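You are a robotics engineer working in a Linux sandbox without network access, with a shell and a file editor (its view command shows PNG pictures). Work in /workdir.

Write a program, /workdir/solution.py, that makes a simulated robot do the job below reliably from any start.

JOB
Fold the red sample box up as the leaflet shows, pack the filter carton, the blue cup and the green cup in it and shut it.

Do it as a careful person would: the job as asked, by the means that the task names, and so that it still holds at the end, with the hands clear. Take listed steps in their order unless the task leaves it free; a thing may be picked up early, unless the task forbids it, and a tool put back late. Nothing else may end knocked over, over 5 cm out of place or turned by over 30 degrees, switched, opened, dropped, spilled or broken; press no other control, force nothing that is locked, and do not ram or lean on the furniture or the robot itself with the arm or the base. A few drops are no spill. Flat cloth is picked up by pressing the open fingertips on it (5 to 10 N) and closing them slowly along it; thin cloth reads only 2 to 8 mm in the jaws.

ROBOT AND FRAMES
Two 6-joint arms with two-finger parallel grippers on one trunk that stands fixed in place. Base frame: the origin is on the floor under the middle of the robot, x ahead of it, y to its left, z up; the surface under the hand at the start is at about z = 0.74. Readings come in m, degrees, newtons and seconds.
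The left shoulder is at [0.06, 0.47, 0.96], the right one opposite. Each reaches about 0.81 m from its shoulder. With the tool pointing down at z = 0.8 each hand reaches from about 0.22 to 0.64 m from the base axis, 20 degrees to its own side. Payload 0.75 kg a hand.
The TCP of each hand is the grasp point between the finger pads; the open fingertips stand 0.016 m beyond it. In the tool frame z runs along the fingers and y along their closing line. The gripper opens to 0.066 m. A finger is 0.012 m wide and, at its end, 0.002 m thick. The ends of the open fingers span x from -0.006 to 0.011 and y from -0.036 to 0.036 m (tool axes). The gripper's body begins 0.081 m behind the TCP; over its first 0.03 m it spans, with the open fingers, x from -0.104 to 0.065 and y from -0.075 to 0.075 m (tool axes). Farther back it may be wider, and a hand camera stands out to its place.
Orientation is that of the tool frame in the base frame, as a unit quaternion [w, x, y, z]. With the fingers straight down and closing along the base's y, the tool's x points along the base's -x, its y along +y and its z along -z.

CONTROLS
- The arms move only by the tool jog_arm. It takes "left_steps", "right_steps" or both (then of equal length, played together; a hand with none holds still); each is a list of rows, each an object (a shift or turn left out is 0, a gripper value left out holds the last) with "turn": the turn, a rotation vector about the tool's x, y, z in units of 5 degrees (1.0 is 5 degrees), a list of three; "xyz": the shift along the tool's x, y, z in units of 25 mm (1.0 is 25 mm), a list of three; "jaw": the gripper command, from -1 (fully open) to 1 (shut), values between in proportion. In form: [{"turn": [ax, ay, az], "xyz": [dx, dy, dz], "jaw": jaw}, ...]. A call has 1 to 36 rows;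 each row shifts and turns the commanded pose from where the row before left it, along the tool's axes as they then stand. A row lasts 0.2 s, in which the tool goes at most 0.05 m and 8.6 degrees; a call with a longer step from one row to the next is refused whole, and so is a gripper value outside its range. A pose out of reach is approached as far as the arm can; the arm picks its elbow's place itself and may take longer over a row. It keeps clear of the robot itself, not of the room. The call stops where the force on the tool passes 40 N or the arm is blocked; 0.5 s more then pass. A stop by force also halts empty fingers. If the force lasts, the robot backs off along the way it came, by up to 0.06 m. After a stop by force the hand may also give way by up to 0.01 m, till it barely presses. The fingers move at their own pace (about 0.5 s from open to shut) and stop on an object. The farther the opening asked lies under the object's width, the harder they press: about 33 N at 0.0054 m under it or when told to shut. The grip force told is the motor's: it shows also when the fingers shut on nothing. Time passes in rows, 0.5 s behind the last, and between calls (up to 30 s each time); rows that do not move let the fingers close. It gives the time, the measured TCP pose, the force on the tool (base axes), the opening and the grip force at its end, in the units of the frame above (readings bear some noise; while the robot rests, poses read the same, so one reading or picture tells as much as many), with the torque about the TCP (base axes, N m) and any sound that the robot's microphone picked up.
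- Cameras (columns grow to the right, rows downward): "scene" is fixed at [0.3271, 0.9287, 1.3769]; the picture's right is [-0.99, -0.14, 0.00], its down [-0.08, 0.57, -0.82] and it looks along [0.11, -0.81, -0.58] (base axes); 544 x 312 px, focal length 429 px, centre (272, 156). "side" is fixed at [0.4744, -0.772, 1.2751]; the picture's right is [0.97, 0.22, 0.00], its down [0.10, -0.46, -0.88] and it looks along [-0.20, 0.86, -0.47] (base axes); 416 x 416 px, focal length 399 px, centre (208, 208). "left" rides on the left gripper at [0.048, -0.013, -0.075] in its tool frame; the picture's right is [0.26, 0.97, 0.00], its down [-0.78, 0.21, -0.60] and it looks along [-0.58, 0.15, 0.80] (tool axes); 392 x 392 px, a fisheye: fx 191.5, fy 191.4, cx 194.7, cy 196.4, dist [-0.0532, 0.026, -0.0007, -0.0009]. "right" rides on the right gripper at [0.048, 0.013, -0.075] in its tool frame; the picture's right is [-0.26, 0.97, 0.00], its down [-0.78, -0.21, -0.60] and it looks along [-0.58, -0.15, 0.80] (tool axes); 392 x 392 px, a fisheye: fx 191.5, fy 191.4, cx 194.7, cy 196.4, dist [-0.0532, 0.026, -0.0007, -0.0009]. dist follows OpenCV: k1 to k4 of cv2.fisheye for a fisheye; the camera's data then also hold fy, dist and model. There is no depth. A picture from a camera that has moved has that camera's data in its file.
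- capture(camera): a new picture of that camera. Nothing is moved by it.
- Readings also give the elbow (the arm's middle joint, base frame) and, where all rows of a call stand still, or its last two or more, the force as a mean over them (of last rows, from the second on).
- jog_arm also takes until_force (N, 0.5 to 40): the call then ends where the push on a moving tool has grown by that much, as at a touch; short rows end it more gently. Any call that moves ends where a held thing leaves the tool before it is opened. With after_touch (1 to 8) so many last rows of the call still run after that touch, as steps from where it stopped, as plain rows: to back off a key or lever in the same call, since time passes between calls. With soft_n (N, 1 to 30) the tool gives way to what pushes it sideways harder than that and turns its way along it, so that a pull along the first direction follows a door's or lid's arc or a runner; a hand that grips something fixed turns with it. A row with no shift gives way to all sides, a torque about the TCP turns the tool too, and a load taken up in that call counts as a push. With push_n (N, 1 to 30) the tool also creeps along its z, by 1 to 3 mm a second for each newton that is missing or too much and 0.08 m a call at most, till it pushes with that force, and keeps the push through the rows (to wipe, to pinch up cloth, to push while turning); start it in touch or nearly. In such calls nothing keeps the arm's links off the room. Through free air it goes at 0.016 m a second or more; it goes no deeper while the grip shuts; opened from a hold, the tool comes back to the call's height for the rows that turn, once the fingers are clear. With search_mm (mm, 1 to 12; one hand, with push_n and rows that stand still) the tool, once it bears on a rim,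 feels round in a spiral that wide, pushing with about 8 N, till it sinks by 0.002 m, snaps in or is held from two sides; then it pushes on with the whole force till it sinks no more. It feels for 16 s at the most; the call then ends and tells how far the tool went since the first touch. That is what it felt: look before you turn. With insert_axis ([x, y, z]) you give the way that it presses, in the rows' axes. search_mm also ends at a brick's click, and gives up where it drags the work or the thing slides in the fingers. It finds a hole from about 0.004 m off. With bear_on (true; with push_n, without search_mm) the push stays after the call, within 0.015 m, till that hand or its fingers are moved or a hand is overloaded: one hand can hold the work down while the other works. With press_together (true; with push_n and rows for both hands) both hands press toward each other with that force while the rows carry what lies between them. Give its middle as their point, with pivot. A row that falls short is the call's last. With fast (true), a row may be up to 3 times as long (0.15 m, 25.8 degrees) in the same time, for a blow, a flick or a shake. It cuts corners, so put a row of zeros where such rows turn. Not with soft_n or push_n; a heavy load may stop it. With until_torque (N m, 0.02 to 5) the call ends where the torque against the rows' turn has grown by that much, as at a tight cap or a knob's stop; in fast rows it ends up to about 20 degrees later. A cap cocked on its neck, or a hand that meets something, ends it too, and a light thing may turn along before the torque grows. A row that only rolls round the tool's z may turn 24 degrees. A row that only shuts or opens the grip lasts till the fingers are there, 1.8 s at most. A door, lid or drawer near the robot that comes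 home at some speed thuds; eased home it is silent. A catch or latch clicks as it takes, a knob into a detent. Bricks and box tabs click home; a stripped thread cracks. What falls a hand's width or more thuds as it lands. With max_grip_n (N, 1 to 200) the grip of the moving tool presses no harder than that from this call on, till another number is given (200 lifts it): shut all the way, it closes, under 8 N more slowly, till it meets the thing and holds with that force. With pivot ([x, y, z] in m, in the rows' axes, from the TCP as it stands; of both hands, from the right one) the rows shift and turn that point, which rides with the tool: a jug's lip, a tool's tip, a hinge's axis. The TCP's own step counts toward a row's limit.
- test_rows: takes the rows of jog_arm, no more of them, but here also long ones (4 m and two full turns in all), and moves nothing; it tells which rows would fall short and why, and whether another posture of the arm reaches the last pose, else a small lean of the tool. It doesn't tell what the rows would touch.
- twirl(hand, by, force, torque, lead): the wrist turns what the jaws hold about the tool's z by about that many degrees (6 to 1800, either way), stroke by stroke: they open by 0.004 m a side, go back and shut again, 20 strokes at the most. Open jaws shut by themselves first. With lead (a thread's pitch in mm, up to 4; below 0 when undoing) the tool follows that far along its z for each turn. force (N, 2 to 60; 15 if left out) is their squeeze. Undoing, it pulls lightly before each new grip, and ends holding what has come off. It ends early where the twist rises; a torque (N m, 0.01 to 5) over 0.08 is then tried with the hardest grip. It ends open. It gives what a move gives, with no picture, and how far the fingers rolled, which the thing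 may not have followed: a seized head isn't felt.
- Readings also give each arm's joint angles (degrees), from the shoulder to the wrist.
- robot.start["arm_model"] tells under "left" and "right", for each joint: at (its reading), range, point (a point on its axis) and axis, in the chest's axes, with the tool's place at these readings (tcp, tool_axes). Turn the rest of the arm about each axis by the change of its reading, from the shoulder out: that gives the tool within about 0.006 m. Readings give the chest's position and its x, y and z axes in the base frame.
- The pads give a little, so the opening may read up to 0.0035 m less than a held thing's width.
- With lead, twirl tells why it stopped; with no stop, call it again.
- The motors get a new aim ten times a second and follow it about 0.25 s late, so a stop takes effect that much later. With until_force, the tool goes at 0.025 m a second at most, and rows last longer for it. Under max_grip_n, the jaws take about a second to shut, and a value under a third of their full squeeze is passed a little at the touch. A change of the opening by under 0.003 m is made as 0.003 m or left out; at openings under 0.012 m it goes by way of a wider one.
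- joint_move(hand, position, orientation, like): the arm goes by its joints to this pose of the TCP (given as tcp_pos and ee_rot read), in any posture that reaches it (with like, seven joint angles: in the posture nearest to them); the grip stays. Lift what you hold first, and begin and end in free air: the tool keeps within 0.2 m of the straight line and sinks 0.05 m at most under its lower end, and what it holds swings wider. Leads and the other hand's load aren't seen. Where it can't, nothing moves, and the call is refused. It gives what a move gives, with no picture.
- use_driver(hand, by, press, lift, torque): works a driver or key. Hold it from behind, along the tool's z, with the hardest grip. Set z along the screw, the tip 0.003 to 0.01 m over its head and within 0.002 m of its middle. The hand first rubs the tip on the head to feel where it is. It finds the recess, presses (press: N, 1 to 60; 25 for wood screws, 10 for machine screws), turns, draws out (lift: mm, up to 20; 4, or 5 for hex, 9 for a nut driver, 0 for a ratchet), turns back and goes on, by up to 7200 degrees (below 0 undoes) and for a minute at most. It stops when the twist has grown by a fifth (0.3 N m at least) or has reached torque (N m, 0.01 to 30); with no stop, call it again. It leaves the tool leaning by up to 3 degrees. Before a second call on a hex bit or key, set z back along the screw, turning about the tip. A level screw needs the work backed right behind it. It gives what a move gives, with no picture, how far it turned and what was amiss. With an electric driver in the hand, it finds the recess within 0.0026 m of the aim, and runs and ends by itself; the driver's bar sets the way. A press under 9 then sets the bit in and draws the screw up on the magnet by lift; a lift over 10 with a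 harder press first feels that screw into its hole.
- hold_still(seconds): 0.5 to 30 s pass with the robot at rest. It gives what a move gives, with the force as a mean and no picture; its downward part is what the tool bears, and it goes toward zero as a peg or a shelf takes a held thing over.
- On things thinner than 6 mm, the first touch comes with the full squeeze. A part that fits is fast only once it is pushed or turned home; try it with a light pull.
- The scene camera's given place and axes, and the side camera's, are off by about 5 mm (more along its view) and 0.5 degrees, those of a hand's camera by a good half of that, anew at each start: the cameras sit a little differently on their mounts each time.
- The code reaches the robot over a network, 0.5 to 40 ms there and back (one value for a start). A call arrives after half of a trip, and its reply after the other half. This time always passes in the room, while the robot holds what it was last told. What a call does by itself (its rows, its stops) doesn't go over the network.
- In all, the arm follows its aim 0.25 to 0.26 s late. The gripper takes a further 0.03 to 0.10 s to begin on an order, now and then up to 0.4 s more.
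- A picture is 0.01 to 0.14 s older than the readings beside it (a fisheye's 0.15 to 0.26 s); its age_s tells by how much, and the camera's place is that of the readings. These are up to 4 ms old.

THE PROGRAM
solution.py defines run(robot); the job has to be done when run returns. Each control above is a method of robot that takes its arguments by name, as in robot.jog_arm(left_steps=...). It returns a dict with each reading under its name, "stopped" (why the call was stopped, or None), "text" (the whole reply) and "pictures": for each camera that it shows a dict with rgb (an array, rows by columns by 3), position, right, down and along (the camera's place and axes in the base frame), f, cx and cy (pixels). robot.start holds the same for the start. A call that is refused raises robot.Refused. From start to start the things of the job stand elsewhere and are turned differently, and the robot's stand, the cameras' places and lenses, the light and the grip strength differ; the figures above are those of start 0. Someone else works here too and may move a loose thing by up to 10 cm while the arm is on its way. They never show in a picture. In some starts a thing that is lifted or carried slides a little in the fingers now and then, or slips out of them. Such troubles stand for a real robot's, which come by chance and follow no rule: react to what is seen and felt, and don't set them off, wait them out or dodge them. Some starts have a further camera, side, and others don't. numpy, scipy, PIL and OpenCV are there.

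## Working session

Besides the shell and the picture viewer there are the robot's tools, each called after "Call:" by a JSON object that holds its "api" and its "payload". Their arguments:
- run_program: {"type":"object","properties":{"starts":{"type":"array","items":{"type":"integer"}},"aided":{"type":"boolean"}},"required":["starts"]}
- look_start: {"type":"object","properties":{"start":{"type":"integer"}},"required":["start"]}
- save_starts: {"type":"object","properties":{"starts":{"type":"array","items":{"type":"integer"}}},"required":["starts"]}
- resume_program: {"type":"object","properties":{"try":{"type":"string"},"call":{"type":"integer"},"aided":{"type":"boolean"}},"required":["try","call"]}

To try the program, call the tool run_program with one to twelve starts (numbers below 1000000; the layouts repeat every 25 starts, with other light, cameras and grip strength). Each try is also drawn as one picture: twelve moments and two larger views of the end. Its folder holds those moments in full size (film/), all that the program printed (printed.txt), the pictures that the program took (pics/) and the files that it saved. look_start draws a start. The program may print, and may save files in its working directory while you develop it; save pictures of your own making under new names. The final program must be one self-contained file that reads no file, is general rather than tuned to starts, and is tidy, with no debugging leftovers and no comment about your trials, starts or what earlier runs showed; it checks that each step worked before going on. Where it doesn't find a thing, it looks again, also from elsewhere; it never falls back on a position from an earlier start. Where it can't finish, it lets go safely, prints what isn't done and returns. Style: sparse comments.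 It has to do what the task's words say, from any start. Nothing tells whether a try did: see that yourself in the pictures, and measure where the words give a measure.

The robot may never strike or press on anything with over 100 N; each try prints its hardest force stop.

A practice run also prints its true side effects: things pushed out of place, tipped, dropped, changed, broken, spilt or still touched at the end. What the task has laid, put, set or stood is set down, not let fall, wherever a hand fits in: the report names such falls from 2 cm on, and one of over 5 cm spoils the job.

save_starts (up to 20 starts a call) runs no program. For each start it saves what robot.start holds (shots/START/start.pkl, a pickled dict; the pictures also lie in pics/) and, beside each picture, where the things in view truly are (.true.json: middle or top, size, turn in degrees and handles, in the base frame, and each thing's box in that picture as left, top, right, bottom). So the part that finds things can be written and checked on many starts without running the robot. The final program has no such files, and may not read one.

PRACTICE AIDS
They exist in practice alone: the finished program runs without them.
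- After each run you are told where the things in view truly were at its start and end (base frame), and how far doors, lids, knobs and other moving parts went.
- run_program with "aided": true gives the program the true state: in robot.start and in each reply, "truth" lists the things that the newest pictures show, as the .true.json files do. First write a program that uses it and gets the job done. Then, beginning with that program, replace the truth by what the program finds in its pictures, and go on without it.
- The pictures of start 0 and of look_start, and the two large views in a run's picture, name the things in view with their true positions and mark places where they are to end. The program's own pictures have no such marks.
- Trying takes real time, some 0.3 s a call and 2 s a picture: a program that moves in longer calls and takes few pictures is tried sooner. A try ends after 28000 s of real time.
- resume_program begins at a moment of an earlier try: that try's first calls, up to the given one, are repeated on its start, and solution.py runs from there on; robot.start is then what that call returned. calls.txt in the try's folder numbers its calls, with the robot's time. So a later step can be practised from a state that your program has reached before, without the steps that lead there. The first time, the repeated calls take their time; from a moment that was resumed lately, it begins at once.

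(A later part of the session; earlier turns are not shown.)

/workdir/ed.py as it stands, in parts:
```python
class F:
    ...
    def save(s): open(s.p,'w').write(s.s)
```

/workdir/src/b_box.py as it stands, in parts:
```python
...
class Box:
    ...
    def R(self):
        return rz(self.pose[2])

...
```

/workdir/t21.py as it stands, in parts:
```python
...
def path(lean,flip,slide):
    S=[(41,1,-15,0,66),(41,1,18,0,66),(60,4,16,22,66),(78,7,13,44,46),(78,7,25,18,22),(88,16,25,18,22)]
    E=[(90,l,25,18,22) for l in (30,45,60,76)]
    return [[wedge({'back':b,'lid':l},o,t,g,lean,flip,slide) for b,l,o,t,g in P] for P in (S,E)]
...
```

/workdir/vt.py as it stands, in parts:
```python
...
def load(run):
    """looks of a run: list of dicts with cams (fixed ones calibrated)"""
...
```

Call:
{"api": "run_program", "payload": {"starts": [75,76,77,78,79,80,81,82,83,84], "aided": false}}

```text
start 75: the program ran to its end; ended at 1340 s after 881 calls; force stops 0; side effects: none; picture: runs/094_start75/film.png
truly, at the start (base frame, m): red sample box middle [0.307, 0.032, 0.741], turned -91.0 degrees; filter carton middle [0.534, 0.264, 0.755], turned 71.0 degrees; red sample box inside top [0.309, 0.032, 0.743], turned -91.0 degrees; blue cup middle [0.424, -0.156, 0.756], turned 70.0 degrees; green cup middle [0.298, -0.23, 0.754], turned -121.0 degrees; red sample box right back ear middle [0.393, -0.086, 0.741], turned to 0.0 degrees (shut 90.0, open 0.0); red sample box right side middle [0.305, -0.084, 0.741], turned to 0.0 degrees (shut 90.0, open 0.0); red sample box right lid wing middle [0.48, -0.077, 0.741], turned to 0.0 degrees (shut 90.0, open 0.0); red sample box left side middle [0.31, 0.148, 0.741], turned to 0.0 degrees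 (shut 90.0, open 0.0); red sample box right front ear middle [0.215, -0.082, 0.741], turned to -0.0 degrees (shut 90.0, open 0.0); red sample box left back ear middle [0.398, 0.146, 0.741], turned to 0.0 degrees (shut 90.0, open 0.0); red sample box left front ear middle [0.22, 0.15, 0.741], turned to -0.0 degrees (shut 90.0, open 0.0); red sample box back wall middle [0.396, 0.03, 0.741], turned to -0.0 degrees (shut 90.0, open 0.0); red sample box lid middle [0.48, 0.028, 0.741], turned to -0.0 degrees (shut 90.0, open 0.0); red sample box front wall middle [0.219, 0.034, 0.741], turned to -0.0 degrees (shut 90.0, open 0.0); red sample box wall top middle [0.191, 0.035, 0.741], turned to -0.0 degrees (shut 90.0, open 0.0)
truly, at the end (base frame, m): red sample box right lid wing middle [0.349, -0.129, 0.773], turned to 87.8 degrees (shut 90.0, open 0.0); red sample box right side middle [0.343, -0.13, 0.766], turned to 89.5 degrees (shut 90.0, open 0.0); red sample box lid middle [0.401, -0.059, 0.791], turned to 92.4 degrees (shut 90.0, open 0.0); red sample box back wall middle [0.449, -0.092, 0.766], turned to 87.4 degrees (shut 90.0, open 0.0); red sample box wall top middle [0.345, -0.019, 0.791], turned to 88.2 degrees (shut 90.0, open 0.0); red sample box lid flap middle [0.352, -0.024, 0.771], turned to 87.2 degrees (shut 90.0, open 0.0); red sample box inner wall middle [0.349, -0.022, 0.767], turned to 91.0 degrees (shut 90.0, open 0.0); red sample box front wall middle [0.343, -0.018, 0.766], turned to 89.4 degrees (shut 90.0, open 0.0); red sample box left side middle [0.448, 0.021, 0.766], turned to 89.5 degrees (shut 90.0, open 0.0)
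truly, parts that move: red sample box right back ear turns from 90 (shut) to 0 (open) degrees: 0 at the start, -14.3 to 146.1 on the way, 89.4 at the end; red sample box right side turns from 90 (shut) to 0 (open) degrees: 0 at the start, -0.1 to 141.4 on the way, 89.5 at the end; red sample box right lid wing turns from 90 (shut) to 0 (open) degrees: 0 at the start, 0 to 145.1 on the way, 87.8 at the end; red sample box left side turns from 90 (shut) to 0 (open) degrees: 0 at the start, 0 to 143.2 on the way, 89.5 at the end; red sample box right front ear turns from 90 (shut) to 0 (open) degrees: -0 at the start, -14.3 to 146.1 on the way, 89.6 at the end; red sample box left back ear turns from 90 (shut) to 0 (open) degrees: 0 at the start, -19.7 to 143.9 on the way, 89.7 at the end; red sample box left front ear turns from 90 (shut) to 0 (open) degrees: -0 at the start, -19.7 to 145.9 on the way, 89.6 at the end; red sample box back wall turns from 90 (shut) to 0 (open) degrees: -0 at the start, -1.7 to 90.5 on the way, 87.4 at the end
The box is folded, packed and shut.

start 76: the program ran to its end; ended at 1423 s after 945 calls; force stops 0; side effects: none; picture: runs/094_start76/film.png
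truly, at the start (base frame, m): red sample box middle [0.368, -0.151, 0.741], turned -58.0 degrees; filter carton middle [0.369, 0.101, 0.755], turned -177.0 degrees; red sample box inside top [0.369, -0.15, 0.743], turned -58.0 degrees; blue cup middle [0.601, -0.297, 0.756], turned -9.0 degrees; green cup middle [0.466, -0.361, 0.754], turned -52.0 degrees; red sample box left back ear middle [0.382, -0.006, 0.741], turned to 0.0 degrees (shut 90.0, open 0.0); red sample box left side middle [0.307, -0.052, 0.741], turned to 0.0 degrees (shut 90.0, open 0.0); red sample box left lid wing middle [0.462, 0.03, 0.741], turned to 0.0 degrees (shut 90.0, open 0.0); red sample box back wall middle [0.443, -0.105, 0.741], turned to -0.0 degrees (shut 90.0, open 0.0); red sample box left front ear middle [0.23, -0.099, 0.741], turned to -0.0 degrees (shut 90.0, open 0.0); red sample box right front ear middle [0.352, -0.297, 0.741], turned to -0.0 degrees (shut 90.0, open 0.0); red sample box lid middle [0.514, -0.061, 0.741], turned to -0.0 degrees (shut 90.0, open 0.0); red sample box right side middle [0.429, -0.25, 0.741], turned to 0.0 degrees (shut 90.0, open 0.0); red sample box front wall middle [0.292, -0.198, 0.741], turned to -0.0 degrees (shut 90.0, open 0.0); red sample box wall top middle [0.268, -0.212, 0.741], turned to -0.0 degrees (shut 90.0, open 0.0); red sample box lid flap middle [0.582, -0.02, 0.741], turned to 0.0 degrees (shut 90.0, open 0.0)
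truly, at the end (base frame, m): red sample box right lid wing middle [0.341, -0.128, 0.771], turned to 87.8 degrees (shut 90.0, open 0.0); red sample box right side middle [0.336, -0.129, 0.766], turned to 89.4 degrees (shut 90.0, open 0.0); red sample box lid middle [0.395, -0.059, 0.789], turned to 92.0 degrees (shut 90.0, open 0.0); red sample box back wall middle [0.442, -0.094, 0.766], turned to 89.4 degrees (shut 90.0, open 0.0); red sample box wall top middle [0.342, -0.019, 0.791], turned to 88.5 degrees (shut 90.0, open 0.0); red sample box inner wall middle [0.345, -0.021, 0.767], turned to 90.7 degrees (shut 90.0, open 0.0); red sample box front wall middle [0.34, -0.017, 0.766], turned to 89.4 degrees (shut 90.0, open 0.0); red sample box left side middle [0.446, 0.018, 0.766], turned to 89.4 degrees (shut 90.0, open 0.0); box leaflet middle [0.669, 0.345, 0.873], turned -100.0 degrees
truly, parts that move: red sample box left back ear turns from 90 (shut) to 0 (open) degrees: 0 at the start, -14.5 to 145.2 on the way, 89.5 at the end; red sample box left side turns from 90 (shut) to 0 (open) degrees: 0 at the start, -0.1 to 141.5 on the way, 89.4 at the end; red sample box left lid wing turns from 90 (shut) to 0 (open) degrees: 0 at the start, 0 to 144.1 on the way, 87.8 at the end; red sample box back wall turns from 90 (shut) to 0 (open) degrees: -0 at the start, -0.9 to 90.5 on the way, 89.4 at the end; red sample box left front ear turns from 90 (shut) to 0 (open) degrees: -0 at the start, -14.5 to 145.5 on the way, 89.6 at the end; red sample box right front ear turns from 90 (shut) to 0 (open) degrees: -0 at the start, -13 to 145.3 on the way, 89.6 at the end; red sample box lid turns from 90 (shut) to 0 (open) degrees: -0 at the start, -0.1 to 92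 on the way, 92 at the end; red sample box right side turns from 90 (shut) to 0 (open) degrees: 0 at the start, 0 to 140.8 on the way, 89.4 at the end
The box is folded, packed and shut.

start 77: the program ran to its end; ended at 1363 s after 892 calls; force stops 0; side effects: none; picture: runs/094_start77/film.png
truly, at the start (base frame, m): red sample box middle [0.388, -0.023, 0.741], turned -85.0 degrees; filter carton middle [0.5, 0.247, 0.755], turned 0.0 degrees; red sample box inside top [0.39, -0.023, 0.743], turned -85.0 degrees; blue cup middle [0.348, -0.228, 0.756], turned -110.0 degrees; green cup middle [0.498, -0.216, 0.754], turned 70.0 degrees; red sample box right front ear middle [0.309, -0.146, 0.741], turned to -0.0 degrees (shut 90.0, open 0.0); red sample box left front ear middle [0.289, 0.085, 0.741], turned to -0.0 degrees (shut 90.0, open 0.0); red sample box right side middle [0.399, -0.138, 0.741], turned to 0.0 degrees (shut 90.0, open 0.0); red sample box left side middle [0.378, 0.093, 0.741], turned to 0.0 degrees (shut 90.0, open 0.0); red sample box wall top middle [0.272, -0.033, 0.741], turned to -0.0 degrees (shut 90.0, open 0.0); red sample box front wall middle [0.3, -0.031, 0.741], turned to -0.0 degrees (shut 90.0, open 0.0); red sample box inner wall middle [0.245, -0.035, 0.741], turned to -0.0 degrees (shut 90.0, open 0.0); red sample box right back ear middle [0.486, -0.131, 0.741], turned to 0.0 degrees (shut 90.0, open 0.0); red sample box left back ear middle [0.466, 0.1, 0.741], turned to 0.0 degrees (shut 90.0, open 0.0); red sample box back wall middle [0.477, -0.015, 0.741], turned to -0.0 degrees (shut 90.0, open 0.0); red sample box right lid wing middle [0.572, -0.112, 0.741], turned to 0.0 degrees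 (shut 90.0, open 0.0)
truly, at the end (base frame, m): red sample box right side middle [0.336, -0.126, 0.766], turned to 89.6 degrees (shut 90.0, open 0.0); red sample box lid middle [0.397, -0.058, 0.789], turned to 93.8 degrees (shut 90.0, open 0.0); red sample box back wall middle [0.443, -0.094, 0.766], turned to 87.5 degrees (shut 90.0, open 0.0); red sample box wall top middle [0.344, -0.016, 0.791], turned to 90.1 degrees (shut 90.0, open 0.0); red sample box inner wall middle [0.347, -0.019, 0.766], turned to 89.1 degrees (shut 90.0, open 0.0); red sample box front wall middle [0.341, -0.014, 0.766], turned to 89.4 degrees (shut 90.0, open 0.0); red sample box left side middle [0.448, 0.019, 0.766], turned to 89.6 degrees (shut 90.0, open 0.0)
truly, parts that move: red sample box right front ear turns from 90 (shut) to 0 (open) degrees: -0 at the start, -13.7 to 145.3 on the way, 89.6 at the end; red sample box left front ear turns from 90 (shut) to 0 (open) degrees: -0 at the start, -12 to 146.8 on the way, 89.6 at the end; red sample box right side turns from 90 (shut) to 0 (open) degrees: 0 at the start, -0.1 to 141.1 on the way, 89.6 at the end; red sample box left side turns from 90 (shut) to 0 (open) degrees: 0 at the start, 0 to 140.3 on the way, 89.6 at the end; red sample box wall top turns from 90 (shut) to 0 (open) degrees: -0 at the start, -0.1 to 97.4 on the way, 90.1 at the end; red sample box front wall turns from 90 (shut) to 0 (open) degrees: -0 at the start, -0 to 91.7 on the way, 89.4 at the end; red sample box inner wall turns from 90 (shut) to 0 (open) degrees: -0 at the start, -0.1 to 109.5 on the way, 89.1 at the end; red sample box right back ear turns from 90 (shut) to 0 (open) degrees: 0 at the start, -13.7 to 145.8 on the way, 89.4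 at the end
The box is folded, packed and shut.

start 78: the program ran to its end; ended at 1338 s after 878 calls; force stops 0; side effects: none; picture: runs/094_start78/film.png
truly, at the start (base frame, m): red sample box middle [0.283, -0.197, 0.741], turned -82.0 degrees; filter carton middle [0.348, 0.09, 0.755], turned 166.0 degrees; red sample box inside top [0.285, -0.197, 0.743], turned -82.0 degrees; blue cup middle [0.477, -0.387, 0.756], turned -154.0 degrees; green cup middle [0.372, -0.392, 0.754], turned -140.0 degrees; red sample box left side middle [0.266, -0.082, 0.741], turned to 0.0 degrees (shut 90.0, open 0.0); red sample box left back ear middle [0.354, -0.069, 0.741], turned to 0.0 degrees (shut 90.0, open 0.0); red sample box left front ear middle [0.177, -0.096, 0.741], turned to -0.0 degrees (shut 90.0, open 0.0); red sample box left lid wing middle [0.441, -0.067, 0.741], turned to 0.0 degrees (shut 90.0, open 0.0); red sample box back wall middle [0.371, -0.184, 0.741], turned to -0.0 degrees (shut 90.0, open 0.0); red sample box right side middle [0.301, -0.312, 0.741], turned to 0.0 degrees (shut 90.0, open 0.0); red sample box right front ear middle [0.212, -0.325, 0.741], turned to -0.0 degrees (shut 90.0, open 0.0); red sample box front wall middle [0.196, -0.21, 0.741], turned to -0.0 degrees (shut 90.0, open 0.0); red sample box right back ear middle [0.388, -0.299, 0.741], turned to 0.0 degrees (shut 90.0, open 0.0); red sample box wall top middle [0.168, -0.214, 0.741], turned to -0.0 degrees (shut 90.0, open 0.0); red sample box lid middle [0.454, -0.172, 0.741], turned to -0.0 degrees (shut 90.0, open 0.0)
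truly, at the end (base frame, m): red sample box right side middle [0.34, -0.128, 0.766], turned to 89.6 degrees (shut 90.0, open 0.0); red sample box lid middle [0.401, -0.06, 0.789], turned to 93.5 degrees (shut 90.0, open 0.0); red sample box back wall middle [0.448, -0.095, 0.766], turned to 87.5 degrees (shut 90.0, open 0.0); red sample box wall top middle [0.347, -0.018, 0.791], turned to 88.6 degrees (shut 90.0, open 0.0); red sample box lid flap middle [0.354, -0.023, 0.768], turned to 86.1 degrees (shut 90.0, open 0.0); red sample box inner wall middle [0.35, -0.021, 0.767], turned to 90.6 degrees (shut 90.0, open 0.0); red sample box front wall middle [0.344, -0.016, 0.766], turned to 89.4 degrees (shut 90.0, open 0.0); red sample box left side middle [0.451, 0.018, 0.766], turned to 89.6 degrees (shut 90.0, open 0.0)
truly, parts that move: red sample box left side turns from 90 (shut) to 0 (open) degrees: 0 at the start, 0 to 140.9 on the way, 89.6 at the end; red sample box left back ear turns from 90 (shut) to 0 (open) degrees: 0 at the start, -13.1 to 145.4 on the way, 89.6 at the end; red sample box left front ear turns from 90 (shut) to 0 (open) degrees: -0 at the start, -13.2 to 145.6 on the way, 89.6 at the end; red sample box left lid wing turns from 90 (shut) to 0 (open) degrees: 0 at the start, 0 to 143 on the way, 87.8 at the end; red sample box back wall turns from 90 (shut) to 0 (open) degrees: -0 at the start, -1.5 to 90.5 on the way, 87.5 at the end; red sample box right side turns from 90 (shut) to 0 (open) degrees: 0 at the start, 0 to 140.9 on the way, 89.6 at the end; red sample box right front ear turns from 90 (shut) to 0 (open) degrees: -0 at the start, -13.2 to 145.5 on the way, 89.6 at the end; red sample box front wall turns from 90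 (shut) to 0 (open) degrees: -0 at the start, -0 to 91.7 on the way, 89.4 at the end
The box is folded, packed and shut.

start 79: the program ran to its end; ended at 1364 s after 902 calls; force stops 0; side effects: none; picture: runs/094_start79/film.png
truly, at the start (base frame, m): red sample box middle [0.345, -0.085, 0.741], turned -77.0 degrees; filter carton middle [0.541, 0.202, 0.755], turned -64.0 degrees; red sample box inside top [0.347, -0.084, 0.743], turned -77.0 degrees; blue cup middle [0.375, -0.293, 0.756], turned 169.0 degrees; green cup middle [0.551, -0.228, 0.754], turned 117.0 degrees; red sample box left side middle [0.318, 0.029, 0.741], turned to 0.0 degrees (shut 90.0, open 0.0); red sample box left front ear middle [0.231, 0.008, 0.741], turned to -0.0 degrees (shut 90.0, open 0.0); red sample box right side middle [0.372, -0.198, 0.741], turned to 0.0 degrees (shut 90.0, open 0.0); red sample box right front ear middle [0.284, -0.218, 0.741], turned to -0.0 degrees (shut 90.0, open 0.0); red sample box left back ear middle [0.404, 0.049, 0.741], turned to 0.0 degrees (shut 90.0, open 0.0); red sample box right back ear middle [0.457, -0.177, 0.741], turned to 0.0 degrees (shut 90.0, open 0.0); red sample box front wall middle [0.259, -0.105, 0.741], turned to -0.0 degrees (shut 90.0, open 0.0); red sample box wall top middle [0.231, -0.111, 0.741], turned to -0.0 degrees (shut 90.0, open 0.0); red sample box back wall middle [0.431, -0.064, 0.741], turned to -0.0 degrees (shut 90.0, open 0.0); red sample box inner wall middle [0.205, -0.118, 0.741], turned to -0.0 degrees (shut 90.0, open 0.0); red sample box left lid wing middle [0.491, 0.058, 0.741], turned to 0.0 degrees (shut 90.0, open 0.0)
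truly, at the end (base frame, m): red sample box right side middle [0.332, -0.127, 0.766], turned to 89.6 degrees (shut 90.0, open 0.0); red sample box lid middle [0.393, -0.059, 0.787], turned to 93.3 degrees (shut 90.0, open 0.0); red sample box back wall middle [0.439, -0.095, 0.766], turned to 89.8 degrees (shut 90.0, open 0.0); red sample box wall top middle [0.341, -0.018, 0.791], turned to 88.2 degrees (shut 90.0, open 0.0); red sample box inner wall middle [0.344, -0.02, 0.767], turned to 90.9 degrees (shut 90.0, open 0.0); red sample box front wall middle [0.339, -0.015, 0.766], turned to 89.4 degrees (shut 90.0, open 0.0); red sample box left side middle [0.446, 0.016, 0.766], turned to 89.6 degrees (shut 90.0, open 0.0)
truly, parts that move: red sample box left side turns from 90 (shut) to 0 (open) degrees: 0 at the start, -0.1 to 141.6 on the way, 89.6 at the end; red sample box left front ear turns from 90 (shut) to 0 (open) degrees: -0 at the start, -14.6 to 145.8 on the way, 89.6 at the end; red sample box right side turns from 90 (shut) to 0 (open) degrees: 0 at the start, -0.1 to 142.5 on the way, 89.6 at the end; red sample box right front ear turns from 90 (shut) to 0 (open) degrees: -0 at the start, -17.6 to 145.6 on the way, 89.6 at the end; red sample box left back ear turns from 90 (shut) to 0 (open) degrees: 0 at the start, -14.6 to 144.9 on the way, 89.6 at the end; red sample box right back ear turns from 90 (shut) to 0 (open) degrees: 0 at the start, -17.6 to 145.1 on the way, 89.6 at the end; red sample box front wall turns from 90 (shut) to 0 (open) degrees: -0 at the start, -0 to 91 on the way, 89.4 at the end; red sample box wall top turns from 90 (shut) to 0 (open) degrees: -0 at the start, -0.1 to 97.5 on the way, 88.2 at the end
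The box is folded, packed and shut.

start 80: the program ran to its end; ended at 1338 s after 871 calls; force stops 0; side effects: none; picture: runs/094_start80/film.png
truly, at the start (base frame, m): red sample box middle [0.314, -0.082, 0.741], turned -93.0 degrees; filter carton middle [0.392, 0.245, 0.755], turned -46.0 degrees; red sample box inside top [0.316, -0.082, 0.743], turned -93.0 degrees; blue cup middle [0.278, -0.293, 0.756], turned 40.0 degrees; green cup middle [0.506, -0.279, 0.754], turned 159.0 degrees; red sample box right back ear middle [0.396, -0.202, 0.741], turned to 0.0 degrees (shut 90.0, open 0.0); red sample box right lid wing middle [0.484, -0.196, 0.741], turned to 0.0 degrees (shut 90.0, open 0.0); red sample box right side middle [0.308, -0.198, 0.741], turned to 0.0 degrees (shut 90.0, open 0.0); red sample box left side middle [0.32, 0.034, 0.741], turned to 0.0 degrees (shut 90.0, open 0.0); red sample box left front ear middle [0.231, 0.039, 0.741], turned to -0.0 degrees (shut 90.0, open 0.0); red sample box left back ear middle [0.408, 0.03, 0.741], turned to 0.0 degrees (shut 90.0, open 0.0); red sample box front wall middle [0.226, -0.077, 0.741], turned to -0.0 degrees (shut 90.0, open 0.0); red sample box right front ear middle [0.218, -0.193, 0.741], turned to -0.0 degrees (shut 90.0, open 0.0); red sample box wall top middle [0.198, -0.076, 0.741], turned to -0.0 degrees (shut 90.0, open 0.0); red sample box back wall middle [0.403, -0.086, 0.741], turned to -0.0 degrees (shut 90.0, open 0.0); red sample box inner wall middle [0.17, -0.074, 0.741], turned to -0.0 degrees (shut 90.0, open 0.0)
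truly, at the end (base frame, m): red sample box right lid wing middle [0.343, -0.128, 0.773], turned to 87.8 degrees (shut 90.0, open 0.0); red sample box right side middle [0.338, -0.129, 0.766], turned to 89.6 degrees (shut 90.0, open 0.0); red sample box lid middle [0.398, -0.06, 0.791], turned to 92.0 degrees (shut 90.0, open 0.0); red sample box back wall middle [0.445, -0.095, 0.766], turned to 87.3 degrees (shut 90.0, open 0.0); red sample box wall top middle [0.344, -0.019, 0.791], turned to 88.4 degrees (shut 90.0, open 0.0); red sample box lid flap middle [0.351, -0.024, 0.772], turned to 87.5 degrees (shut 90.0, open 0.0); red sample box inner wall middle [0.347, -0.021, 0.767], turned to 90.8 degrees (shut 90.0, open 0.0); red sample box front wall middle [0.341, -0.017, 0.766], turned to 89.4 degrees (shut 90.0, open 0.0); red sample box left side middle [0.448, 0.017, 0.766], turned to 89.6 degrees (shut 90.0, open 0.0)
truly, parts that move: red sample box right back ear turns from 90 (shut) to 0 (open) degrees: 0 at the start, -17.3 to 146.1 on the way, 89.4 at the end; red sample box right lid wing turns from 90 (shut) to 0 (open) degrees: 0 at the start, 0 to 144.1 on the way, 87.8 at the end; red sample box right side turns from 90 (shut) to 0 (open) degrees: 0 at the start, 0 to 142.3 on the way, 89.6 at the end; red sample box left side turns from 90 (shut) to 0 (open) degrees: 0 at the start, 0 to 141.9 on the way, 89.6 at the end; red sample box left front ear turns from 90 (shut) to 0 (open) degrees: -0 at the start, -15.6 to 146.2 on the way, 89.6 at the end; red sample box left back ear turns from 90 (shut) to 0 (open) degrees: 0 at the start, -15.5 to 143.8 on the way, 89.5 at the end; red sample box front wall turns from 90 (shut) to 0 (open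) degrees: -0 at the start, -0 to 91.4 on the way, 89.4 at the end; red sample box right front ear turns from 90 (shut) to 0 (open) degrees: -0 at the start, -17.3 to 145.8 on the way, 89.6 at the end
The box is folded, packed and shut.

start 81: the program ran to its end; ended at 1357 s after 878 calls; force stops 0; side effects: none; picture: runs/094_start81/film.png
truly, at the start (base frame, m): red sample box middle [0.328, -0.009, 0.741], turned -84.0 degrees; filter carton middle [0.422, 0.2, 0.755], turned 144.0 degrees; red sample box inside top [0.329, -0.009, 0.743], turned -84.0 degrees; blue cup middle [0.359, -0.197, 0.756], turned 110.0 degrees; green cup middle [0.5, -0.237, 0.754], turned 164.0 degrees; red sample box right side middle [0.34, -0.124, 0.741], turned to 0.0 degrees (shut 90.0, open 0.0); red sample box right back ear middle [0.428, -0.115, 0.741], turned to 0.0 degrees (shut 90.0, open 0.0); red sample box left side middle [0.315, 0.107, 0.741], turned to 0.0 degrees (shut 90.0, open 0.0); red sample box right front ear middle [0.251, -0.134, 0.741], turned to -0.0 degrees (shut 90.0, open 0.0); red sample box left back ear middle [0.403, 0.116, 0.741], turned to 0.0 degrees (shut 90.0, open 0.0); red sample box left front ear middle [0.226, 0.097, 0.741], turned to -0.0 degrees (shut 90.0, open 0.0); red sample box back wall middle [0.416, 0.001, 0.741], turned to -0.0 degrees (shut 90.0, open 0.0); red sample box right lid wing middle [0.513, -0.094, 0.741], turned to 0.0 degrees (shut 90.0, open 0.0); red sample box left lid wing middle [0.49, 0.115, 0.741], turned to 0.0 degrees (shut 90.0, open 0.0); red sample box front wall middle [0.239, -0.018, 0.741], turned to -0.0 degrees (shut 90.0, open 0.0); red sample box wall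 top middle [0.212, -0.021, 0.741], turned to -0.0 degrees (shut 90.0, open 0.0)
truly, at the end (base frame, m): red sample box right side middle [0.35, -0.136, 0.766], turned to 89.6 degrees (shut 90.0, open 0.0); red sample box lid middle [0.403, -0.061, 0.787], turned to 93.4 degrees (shut 90.0, open 0.0); red sample box back wall middle [0.453, -0.092, 0.766], turned to 89.8 degrees (shut 90.0, open 0.0); red sample box wall top middle [0.347, -0.026, 0.791], turned to 87.8 degrees (shut 90.0, open 0.0); red sample box inner wall middle [0.35, -0.028, 0.767], turned to 91.4 degrees (shut 90.0, open 0.0); red sample box front wall middle [0.344, -0.024, 0.766], turned to 89.4 degrees (shut 90.0, open 0.0); red sample box left side middle [0.448, 0.02, 0.766], turned to 89.6 degrees (shut 90.0, open 0.0)
truly, parts that move: red sample box right side turns from 90 (shut) to 0 (open) degrees: 0 at the start, 0 to 141.7 on the way, 89.6 at the end; red sample box right back ear turns from 90 (shut) to 0 (open) degrees: 0 at the start, -14.8 to 145.1 on the way, 89.6 at the end; red sample box left side turns from 90 (shut) to 0 (open) degrees: 0 at the start, 0 to 142.2 on the way, 89.6 at the end; red sample box right front ear turns from 90 (shut) to 0 (open) degrees: -0 at the start, -14.8 to 145.5 on the way, 89.6 at the end; red sample box left back ear turns from 90 (shut) to 0 (open) degrees: 0 at the start, -16.7 to 145.8 on the way, 89.6 at the end; red sample box left front ear turns from 90 (shut) to 0 (open) degrees: -0 at the start, -16.7 to 146.8 on the way, 89.6 at the end; red sample box back wall turns from 90 (shut) to 0 (open) degrees: -0 at the start, -1 to 90.5 on the way, 89.8 at the end; red sample box right lid wing turns from 90 (shut) to 0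 (open) degrees: 0 at the start, -0.2 to 144.3 on the way, 87.9 at the end
The box is folded, packed and shut.

start 82: the program ran to its end; ended at 1439 s after 910 calls; force stops 1, the hardest at 40 N; side effects: none; picture: runs/094_start82/film.png
truly, at the start (base frame, m): red sample box middle [0.358, -0.106, 0.741], turned -98.0 degrees; filter carton middle [0.352, 0.176, 0.755], turned -148.0 degrees; red sample box inside top [0.359, -0.106, 0.743], turned -98.0 degrees; blue cup middle [0.311, -0.347, 0.756], turned -165.0 degrees; green cup middle [0.459, -0.377, 0.754], turned 50.0 degrees; red sample box left front ear middle [0.286, 0.022, 0.741], turned to -0.0 degrees (shut 90.0, open 0.0); red sample box front wall middle [0.27, -0.093, 0.741], turned to -0.0 degrees (shut 90.0, open 0.0); red sample box wall top middle [0.242, -0.089, 0.741], turned to -0.0 degrees (shut 90.0, open 0.0); red sample box left side middle [0.375, 0.009, 0.741], turned to 0.0 degrees (shut 90.0, open 0.0); red sample box inner wall middle [0.215, -0.085, 0.741], turned to -0.0 degrees (shut 90.0, open 0.0); red sample box left back ear middle [0.462, -0.004, 0.741], turned to 0.0 degrees (shut 90.0, open 0.0); red sample box back wall middle [0.445, -0.119, 0.741], turned to -0.0 degrees (shut 90.0, open 0.0); red sample box right front ear middle [0.251, -0.208, 0.741], turned to -0.0 degrees (shut 90.0, open 0.0); red sample box right side middle [0.34, -0.221, 0.741], turned to 0.0 degrees (shut 90.0, open 0.0); red sample box right back ear middle [0.428, -0.234, 0.741], turned to 0.0 degrees (shut 90.0, open 0.0); red sample box left lid wing middle [0.546, -0.028, 0.741], turned to 0.0 degrees (shut 90.0, open 0.0)
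truly, at the end (base frame, m): red sample box right side middle [0.351, -0.141, 0.766], turned to 89.5 degrees (shut 90.0, open 0.0); red sample box lid middle [0.405, -0.066, 0.787], turned to 92.9 degrees (shut 90.0, open 0.0); red sample box back wall middle [0.455, -0.098, 0.766], turned to 90.3 degrees (shut 90.0, open 0.0); red sample box wall top middle [0.35, -0.031, 0.791], turned to 88.1 degrees (shut 90.0, open 0.0); box leaflet middle [0.616, 0.305, 0.873], turned -101.0 degrees; red sample box inner wall middle [0.353, -0.033, 0.767], turned to 91.0 degrees (shut 90.0, open 0.0); red sample box front wall middle [0.347, -0.029, 0.766], turned to 89.4 degrees (shut 90.0, open 0.0); red sample box left side middle [0.45, 0.014, 0.766], turned to 89.5 degrees (shut 90.0, open 0.0)
truly, parts that move: red sample box left front ear turns from 90 (shut) to 0 (open) degrees: -0 at the start, -13.1 to 146.2 on the way, 89.6 at the end; red sample box front wall turns from 90 (shut) to 0 (open) degrees: -0 at the start, -0 to 91.6 on the way, 89.4 at the end; red sample box wall top turns from 90 (shut) to 0 (open) degrees: -0 at the start, -0.1 to 97.4 on the way, 88.1 at the end; red sample box left side turns from 90 (shut) to 0 (open) degrees: 0 at the start, 0 to 140.8 on the way, 89.5 at the end; red sample box inner wall turns from 90 (shut) to 0 (open) degrees: -0 at the start, -0.1 to 108.4 on the way, 91 at the end; red sample box left back ear turns from 90 (shut) to 0 (open) degrees: 0 at the start, -13.1 to 145.5 on the way, 89.8 at the end; red sample box back wall turns from 90 (shut) to 0 (open) degrees: -0 at the start, -1.2 to 90.5 on the way, 90.3 at the end; red sample box right front ear turns from 90 (shut) to 0 (open) degrees: -0 at the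 start, -14.6 to 145.9 on the way, 89.6 at the end
The box is folded, packed and shut.

start 83: the program ran to its end; ended at 1312 s after 860 calls; force stops 0; side effects: none; picture: runs/094_start83/film.png
truly, at the start (base frame, m): red sample box middle [0.328, -0.089, 0.741], turned -95.0 degrees; filter carton middle [0.333, 0.151, 0.755], turned -65.0 degrees; red sample box inside top [0.329, -0.089, 0.743], turned -95.0 degrees; blue cup middle [0.324, -0.28, 0.756], turned 107.0 degrees; green cup middle [0.378, -0.363, 0.754], turned -175.0 degrees; red sample box left side middle [0.337, 0.027, 0.741], turned to 0.0 degrees (shut 90.0, open 0.0); red sample box left back ear middle [0.425, 0.02, 0.741], turned to 0.0 degrees (shut 90.0, open 0.0); red sample box left front ear middle [0.247, 0.034, 0.741], turned to -0.0 degrees (shut 90.0, open 0.0); red sample box back wall middle [0.416, -0.096, 0.741], turned to -0.0 degrees (shut 90.0, open 0.0); red sample box front wall middle [0.239, -0.082, 0.741], turned to -0.0 degrees (shut 90.0, open 0.0); red sample box left lid wing middle [0.511, 0.002, 0.741], turned to 0.0 degrees (shut 90.0, open 0.0); red sample box wall top middle [0.211, -0.079, 0.741], turned to -0.0 degrees (shut 90.0, open 0.0); red sample box inner wall middle [0.184, -0.077, 0.741], turned to -0.0 degrees (shut 90.0, open 0.0); red sample box right back ear middle [0.406, -0.211, 0.741], turned to 0.0 degrees (shut 90.0, open 0.0); red sample box lid middle [0.499, -0.102, 0.741], turned to -0.0 degrees (shut 90.0, open 0.0); red sample box right side middle [0.319, -0.204, 0.741], turned to 0.0 degrees (shut 90.0, open 0.0)
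truly, at the end (base frame, m): red sample box right lid wing middle [0.341, -0.127, 0.774], turned to 87.7 degrees (shut 90.0, open 0.0); red sample box right side middle [0.336, -0.128, 0.766], turned to 89.3 degrees (shut 90.0, open 0.0); red sample box lid middle [0.397, -0.059, 0.792], turned to 91.0 degrees (shut 90.0, open 0.0); red sample box back wall middle [0.443, -0.094, 0.766], turned to 87.3 degrees (shut 90.0, open 0.0); red sample box wall top middle [0.342, -0.018, 0.791], turned to 87.5 degrees (shut 90.0, open 0.0); red sample box lid flap middle [0.349, -0.023, 0.774], turned to 88.4 degrees (shut 90.0, open 0.0); red sample box inner wall middle [0.345, -0.02, 0.767], turned to 91.6 degrees (shut 90.0, open 0.0); red sample box front wall middle [0.34, -0.016, 0.766], turned to 89.4 degrees (shut 90.0, open 0.0); red sample box left side middle [0.446, 0.019, 0.766], turned to 89.3 degrees (shut 90.0, open 0.0); red sample box left lid wing middle [0.447, 0.013, 0.774], turned to 87.7 degrees (shut 90.0, open 0.0)
truly, parts that move: red sample box left side turns from 90 (shut) to 0 (open) degrees: 0 at the start, 0 to 141.3 on the way, 89.3 at the end; red sample box left back ear turns from 90 (shut) to 0 (open) degrees: 0 at the start, -13.9 to 144.7 on the way, 89.6 at the end; red sample box left front ear turns from 90 (shut) to 0 (open) degrees: -0 at the start, -13.9 to 146 on the way, 89.6 at the end; red sample box back wall turns from 90 (shut) to 0 (open) degrees: -0 at the start, -1.4 to 90.5 on the way, 87.3 at the end; red sample box front wall turns from 90 (shut) to 0 (open) degrees: -0 at the start, -0 to 91.3 on the way, 89.4 at the end; red sample box left lid wing turns from 90 (shut) to 0 (open) degrees: 0 at the start,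 0 to 143 on the way, 87.7 at the end; red sample box wall top turns from 90 (shut) to 0 (open) degrees: -0 at the start, -0.1 to 97.5 on the way, 87.5 at the end; red sample box inner wall turns from 90 (shut) to 0 (open) degrees: -0 at the start, -0 to 107.6 on the way, 91.6 at the end
The box is folded, packed and shut.

start 84: the program ran to its end; ended at 1357 s after 891 calls; force stops 0; side effects: none; picture: runs/094_start84/film.png
truly, at the start (base frame, m): red sample box middle [0.351, -0.117, 0.741], turned -85.0 degrees; filter carton middle [0.356, 0.235, 0.755], turned 58.0 degrees; red sample box inside top [0.353, -0.117, 0.743], turned -85.0 degrees; blue cup middle [0.556, -0.301, 0.756], turned -118.0 degrees; green cup middle [0.346, -0.327, 0.754], turned -68.0 degrees; red sample box left front ear middle [0.252, -0.009, 0.741], turned to -0.0 degrees (shut 90.0, open 0.0); red sample box left side middle [0.341, -0.001, 0.741], turned to 0.0 degrees (shut 90.0, open 0.0); red sample box front wall middle [0.263, -0.125, 0.741], turned to -0.0 degrees (shut 90.0, open 0.0); red sample box wall top middle [0.235, -0.127, 0.741], turned to -0.0 degrees (shut 90.0, open 0.0); red sample box left back ear middle [0.429, 0.006, 0.741], turned to 0.0 degrees (shut 90.0, open 0.0); red sample box right side middle [0.361, -0.233, 0.741], turned to 0.0 degrees (shut 90.0, open 0.0); red sample box inner wall middle [0.208, -0.13, 0.741], turned to -0.0 degrees (shut 90.0, open 0.0); red sample box right front ear middle [0.272, -0.24, 0.741], turned to -0.0 degrees (shut 90.0, open 0.0); red sample box right back ear middle [0.449, -0.225, 0.741], turned to 0.0 degrees (shut 90.0, open 0.0); red sample box back wall middle [0.44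, -0.109, 0.741], turned to -0.0 degrees (shut 90.0, open 0.0); red sample box left lid wing middle [0.517, 0.003, 0.741], turned to 0.0 degrees (shut 90.0, open 0.0)
truly, at the end (base frame, m): red sample box right lid wing middle [0.359, -0.136, 0.774], turned to 87.7 degrees (shut 90.0, open 0.0); red sample box right side middle [0.354, -0.138, 0.766], turned to 89.1 degrees (shut 90.0, open 0.0); red sample box lid middle [0.408, -0.063, 0.792], turned to 91.4 degrees (shut 90.0, open 0.0); red sample box back wall middle [0.457, -0.094, 0.766], turned to 87.3 degrees (shut 90.0, open 0.0); red sample box wall top middle [0.349, -0.028, 0.791], turned to 88.4 degrees (shut 90.0, open 0.0); red sample box lid flap middle [0.357, -0.032, 0.773], turned to 88.1 degrees (shut 90.0, open 0.0); red sample box inner wall middle [0.353, -0.03, 0.767], turned to 90.7 degrees (shut 90.0, open 0.0); red sample box front wall middle [0.347, -0.026, 0.766], turned to 89.4 degrees (shut 90.0, open 0.0); red sample box left side middle [0.45, 0.019, 0.766], turned to 89.1 degrees (shut 90.0, open 0.0)
truly, parts that move: red sample box left front ear turns from 90 (shut) to 0 (open) degrees: -0 at the start, -19.5 to 145.9 on the way, 89.6 at the end; red sample box left side turns from 90 (shut) to 0 (open) degrees: 0 at the start, 0 to 143.1 on the way, 89.1 at the end; red sample box front wall turns from 90 (shut) to 0 (open) degrees: -0 at the start, -0 to 91 on the way, 89.4 at the end; red sample box wall top turns from 90 (shut) to 0 (open) degrees: -0 at the start, -0.1 to 97.6 on the way, 88.4 at the end; red sample box left back ear turns from 90 (shut) to 0 (open) degrees: 0 at the start, -19.5 to 145 on the way, 89.6 at the end; red sample box right side turns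 from 90 (shut) to 0 (open) degrees: 0 at the start, 0 to 141.6 on the way, 89.1 at the end; red sample box inner wall turns from 90 (shut) to 0 (open) degrees: -0 at the start, -0.1 to 110 on the way, 90.7 at the end; red sample box right front ear turns from 90 (shut) to 0 (open) degrees: -0 at the start, -14.7 to 145.7 on the way, 89.6 at the end
The box is folded, packed and shut.
```

```bash
cd /workdir && ls runs/094_start82 runs/094_start82/film | head -40; ls runs/094_start82/pics | grep png | tail -30; tail -60 runs/094_start82/calls.txt | cut -c1-140 | head -40; grep -n -i "stop" runs/094_start82/calls.txt | cut -c1-200 | head
```

```text
runs/094_start82:
calls.txt
film
film.png
pics
printed.txt
solution.py

runs/094_start82/film:
00_0s.png
01_190s.png
02_489s.png
03_735s.png
04_873s.png
05_1021s.png
06_1147s.png
07_1199s.png
08_1245s.png
09_1291s.png
10_1348s.png
11_1439s.png
858_left.png
859_right.png
868_scene.png
869_side.png
870_left.png
871_right.png
882_scene.png
883_side.png
884_left.png
885_right.png
889_scene.png
890_side.png
891_left.png
892_right.png
902_scene.png
903_side.png
904_left.png
905_right.png
908_scene.png
909_side.png
910_left.png
911_right.png
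925_scene.png
926_side.png
927_left.png
928_right.png
942_scene.png
943_side.png
944_left.png
945_right.png
851 1329.0 s jog_arm
852 1332.2 s jog_arm
853 1333.2 s hold_still
854 1333.2 s capture
855 1333.3 s capture
856 1333.3 s capture
857 1333.3 s capture
858 1337.3 s jog_arm
859 1338.2 s jog_arm
860 1339.2 s jog_arm
861 1340.1 s jog_arm
862 1341.5 s jog_arm
863 1345.0 s jog_arm
864 1346.0 s jog_arm
865 1346.9 s jog_arm
866 1347.9 s hold_still
867 1348.0 s capture
868 1348.0 s capture
869 1348.0 s capture
870 1348.1 s capture
871 1353.8 s jog_arm
872 1354.8 s hold_still
873 1354.8 s capture
874 1354.9 s capture
875 1354.9 s capture
876 1354.9 s capture
877 1364.4 s jog_arm
878 1369.7 s jog_arm
879 1371.8 s jog_arm
880 1373.2 s jog_arm
881 1374.7 s jog_arm
882 1378.9 s jog_arm
883 1383.9 s jog_arm
884 1384.8 s jog_arm
885 1385.7 s jog_arm
886 1386.7 s jog_arm
887 1387.6 s jog_arm
888 1393.5 s jog_arm
889 1394.5 s hold_still
890 1394.5 s capture
```

View /workdir/runs/094_start82/film.png

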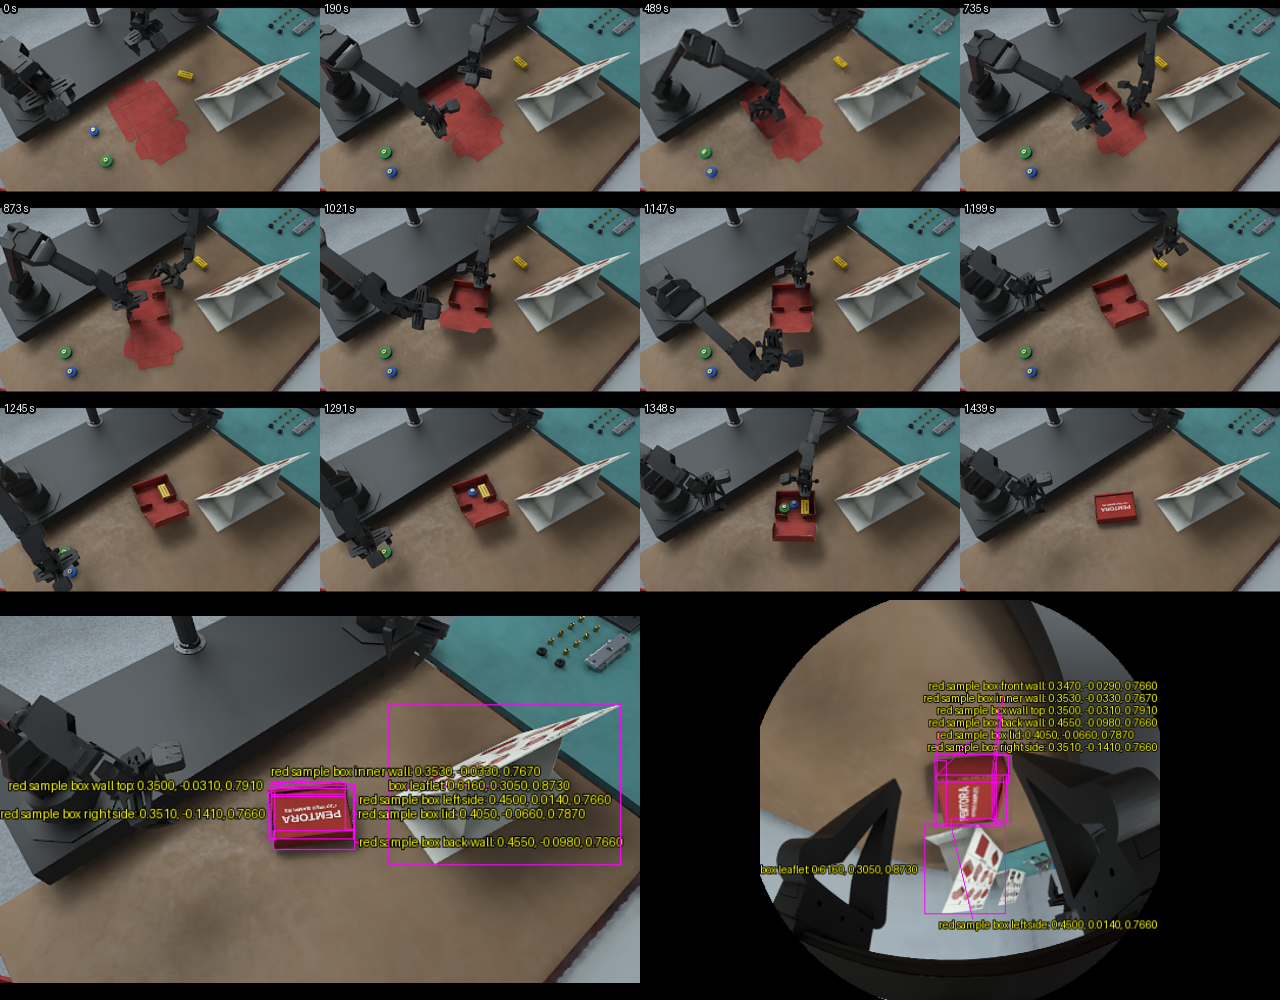

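```bash
cd /workdir && cat > M <<'EOF'
#!/usr/bin/env python3
"""montage: per start the packed box before the lid and the end"""
import sys,glob,json,re,os
import numpy as np
from PIL import Image, ImageDraw
run=sys.argv[1]; dirs=sorted(glob.glob(f'/workdir/runs/{run}_start*'),key=lambda d:int(d.split('start')[-1]))
W=200; tiles=[]
def crop(f,P,half=0.17):
    j=json.load(open(f[:-4]+'.json')); R=np.array([j[k] for k in('right','down','along')]); c=R@(np.array(P)-j['position'])
    u,v=j['cx']+j['f']*c[0]/c[2],j['cy']+j['f']*c[1]/c[2]; h=j['f']*half/c[2]
    return Image.open(f).convert('RGB').crop((int(u-h),int(v-h),int(u+h),int(v+h))).resize((W,W),Image.LANCZOS)
for d in dirs:
    pics=sorted(glob.glob(d+'/pics/*_scene.png'),key=lambda f:int(os.path.basename(f).split('_')[0]))
    film=sorted(glob.glob(d+'/film/*.png'))
    a=crop(pics[int(sys.argv[2]) if len(sys.argv)>2 else -6],(0.34,-0.02,0.76),0.15); b=crop(pics[-1],(0.39,-0.055,0.77),0.15)
    t=Image.new('RGB',(2*W,W)); t.paste(a,(0,0)); t.paste(b,(W,0)); ImageDraw.Draw(t).text((3,3),d.split('start')[-1],fill='yellow'); tiles.append(t)
C=3; im=Image.new('RGB',(C*(2*W+6),-(-len(tiles)//C)*(W+4)))
for i,t in enumerate(tiles): im.paste(t,(i%C*(2*W+6),i//C*(W+4)))
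im.save(f'/workdir/v/m_{run}.png')
EOF
chmod +x M && ./M 094
```

```text
(no output)
```

View /workdir/v/m_094.png

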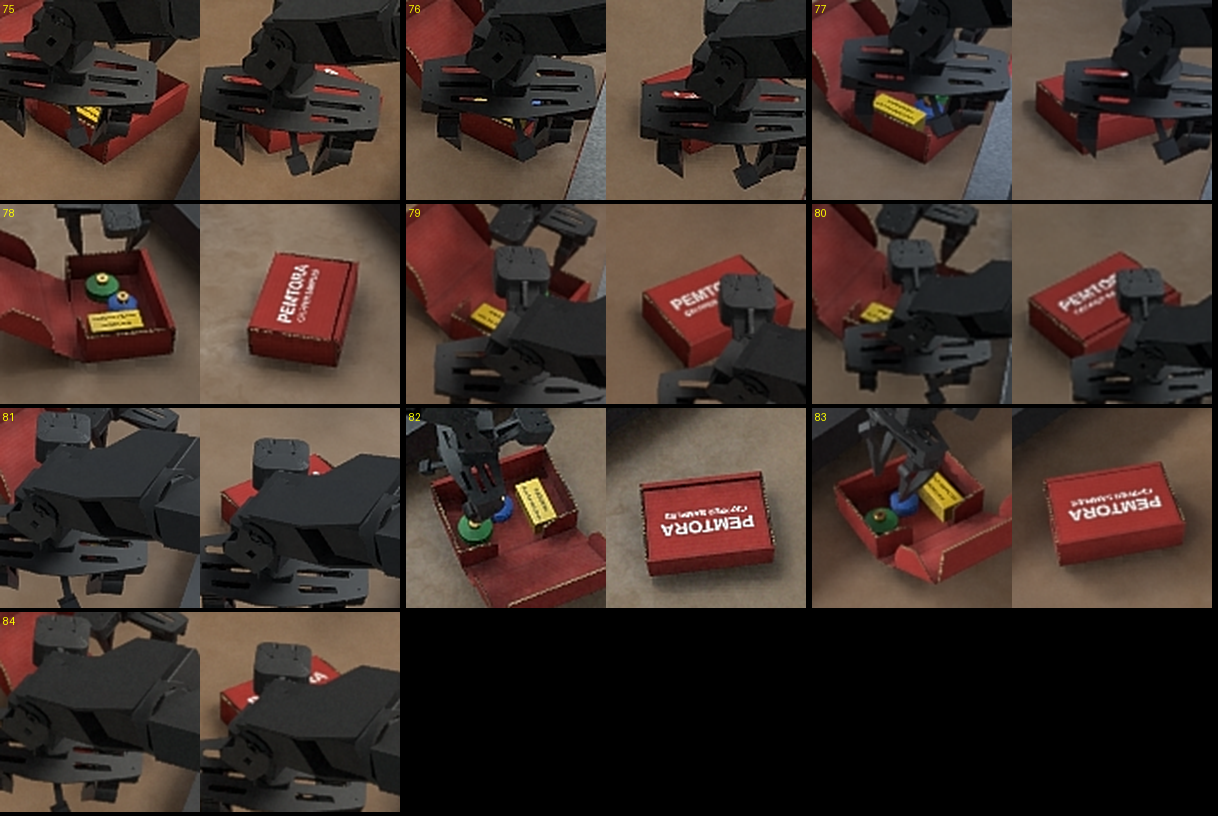

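```bash
cd /workdir && cat > M <<'EOF'
#!/usr/bin/env python3
"""montage: per start the packed box before the lid (hand cameras) and the end"""
import sys,glob,json,re,os
import numpy as np
from PIL import Image, ImageDraw
run=sys.argv[1]; dirs=sorted(glob.glob(f'/workdir/runs/{run}_start*'),key=lambda d:int(d.split('start')[-1]))
W=200; tiles=[]
def crop(f,P,half):
    j=json.load(open(f[:-4]+'.json')); R=np.array([j[k] for k in('right','down','along')]); c=R@(np.array(P)-j['position'])
    r=np.hypot(c[0],c[1]); a=np.arctan2(r,c[2]); u,v=j['cx']+j['f']*a*c[0]/r,j['cy']+j['f']*a*c[1]/r; h=j['f']*np.arctan(half/np.linalg.norm(c))
    return Image.open(f).convert('RGB').crop((int(u-h),int(v-h),int(u+h),int(v+h))).resize((W,W),Image.LANCZOS)
for d in dirs:
    pics=sorted(glob.glob(d+'/pics/*_right.png'),key=lambda f:int(os.path.basename(f).split('_')[0]))
    a=crop(pics[int(sys.argv[2]) if len(sys.argv)>2 else -6],(0.335,-0.02,0.76),0.2); b=crop(pics[-1],(0.39,-0.055,0.77),0.15)
    t=Image.new('RGB',(2*W,W)); t.paste(a,(0,0)); t.paste(b,(W,0)); ImageDraw.Draw(t).text((3,3),d.split('start')[-1],fill='yellow'); tiles.append(t)
C=3; im=Image.new('RGB',(C*(2*W+6),-(-len(tiles)//C)*(W+4)))
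for i,t in enumerate(tiles): im.paste(t,(i%C*(2*W+6),i//C*(W+4)))
im.save(f'/workdir/v/m_{run}.png')
EOF
./M 094
```

```text
(no output)
```

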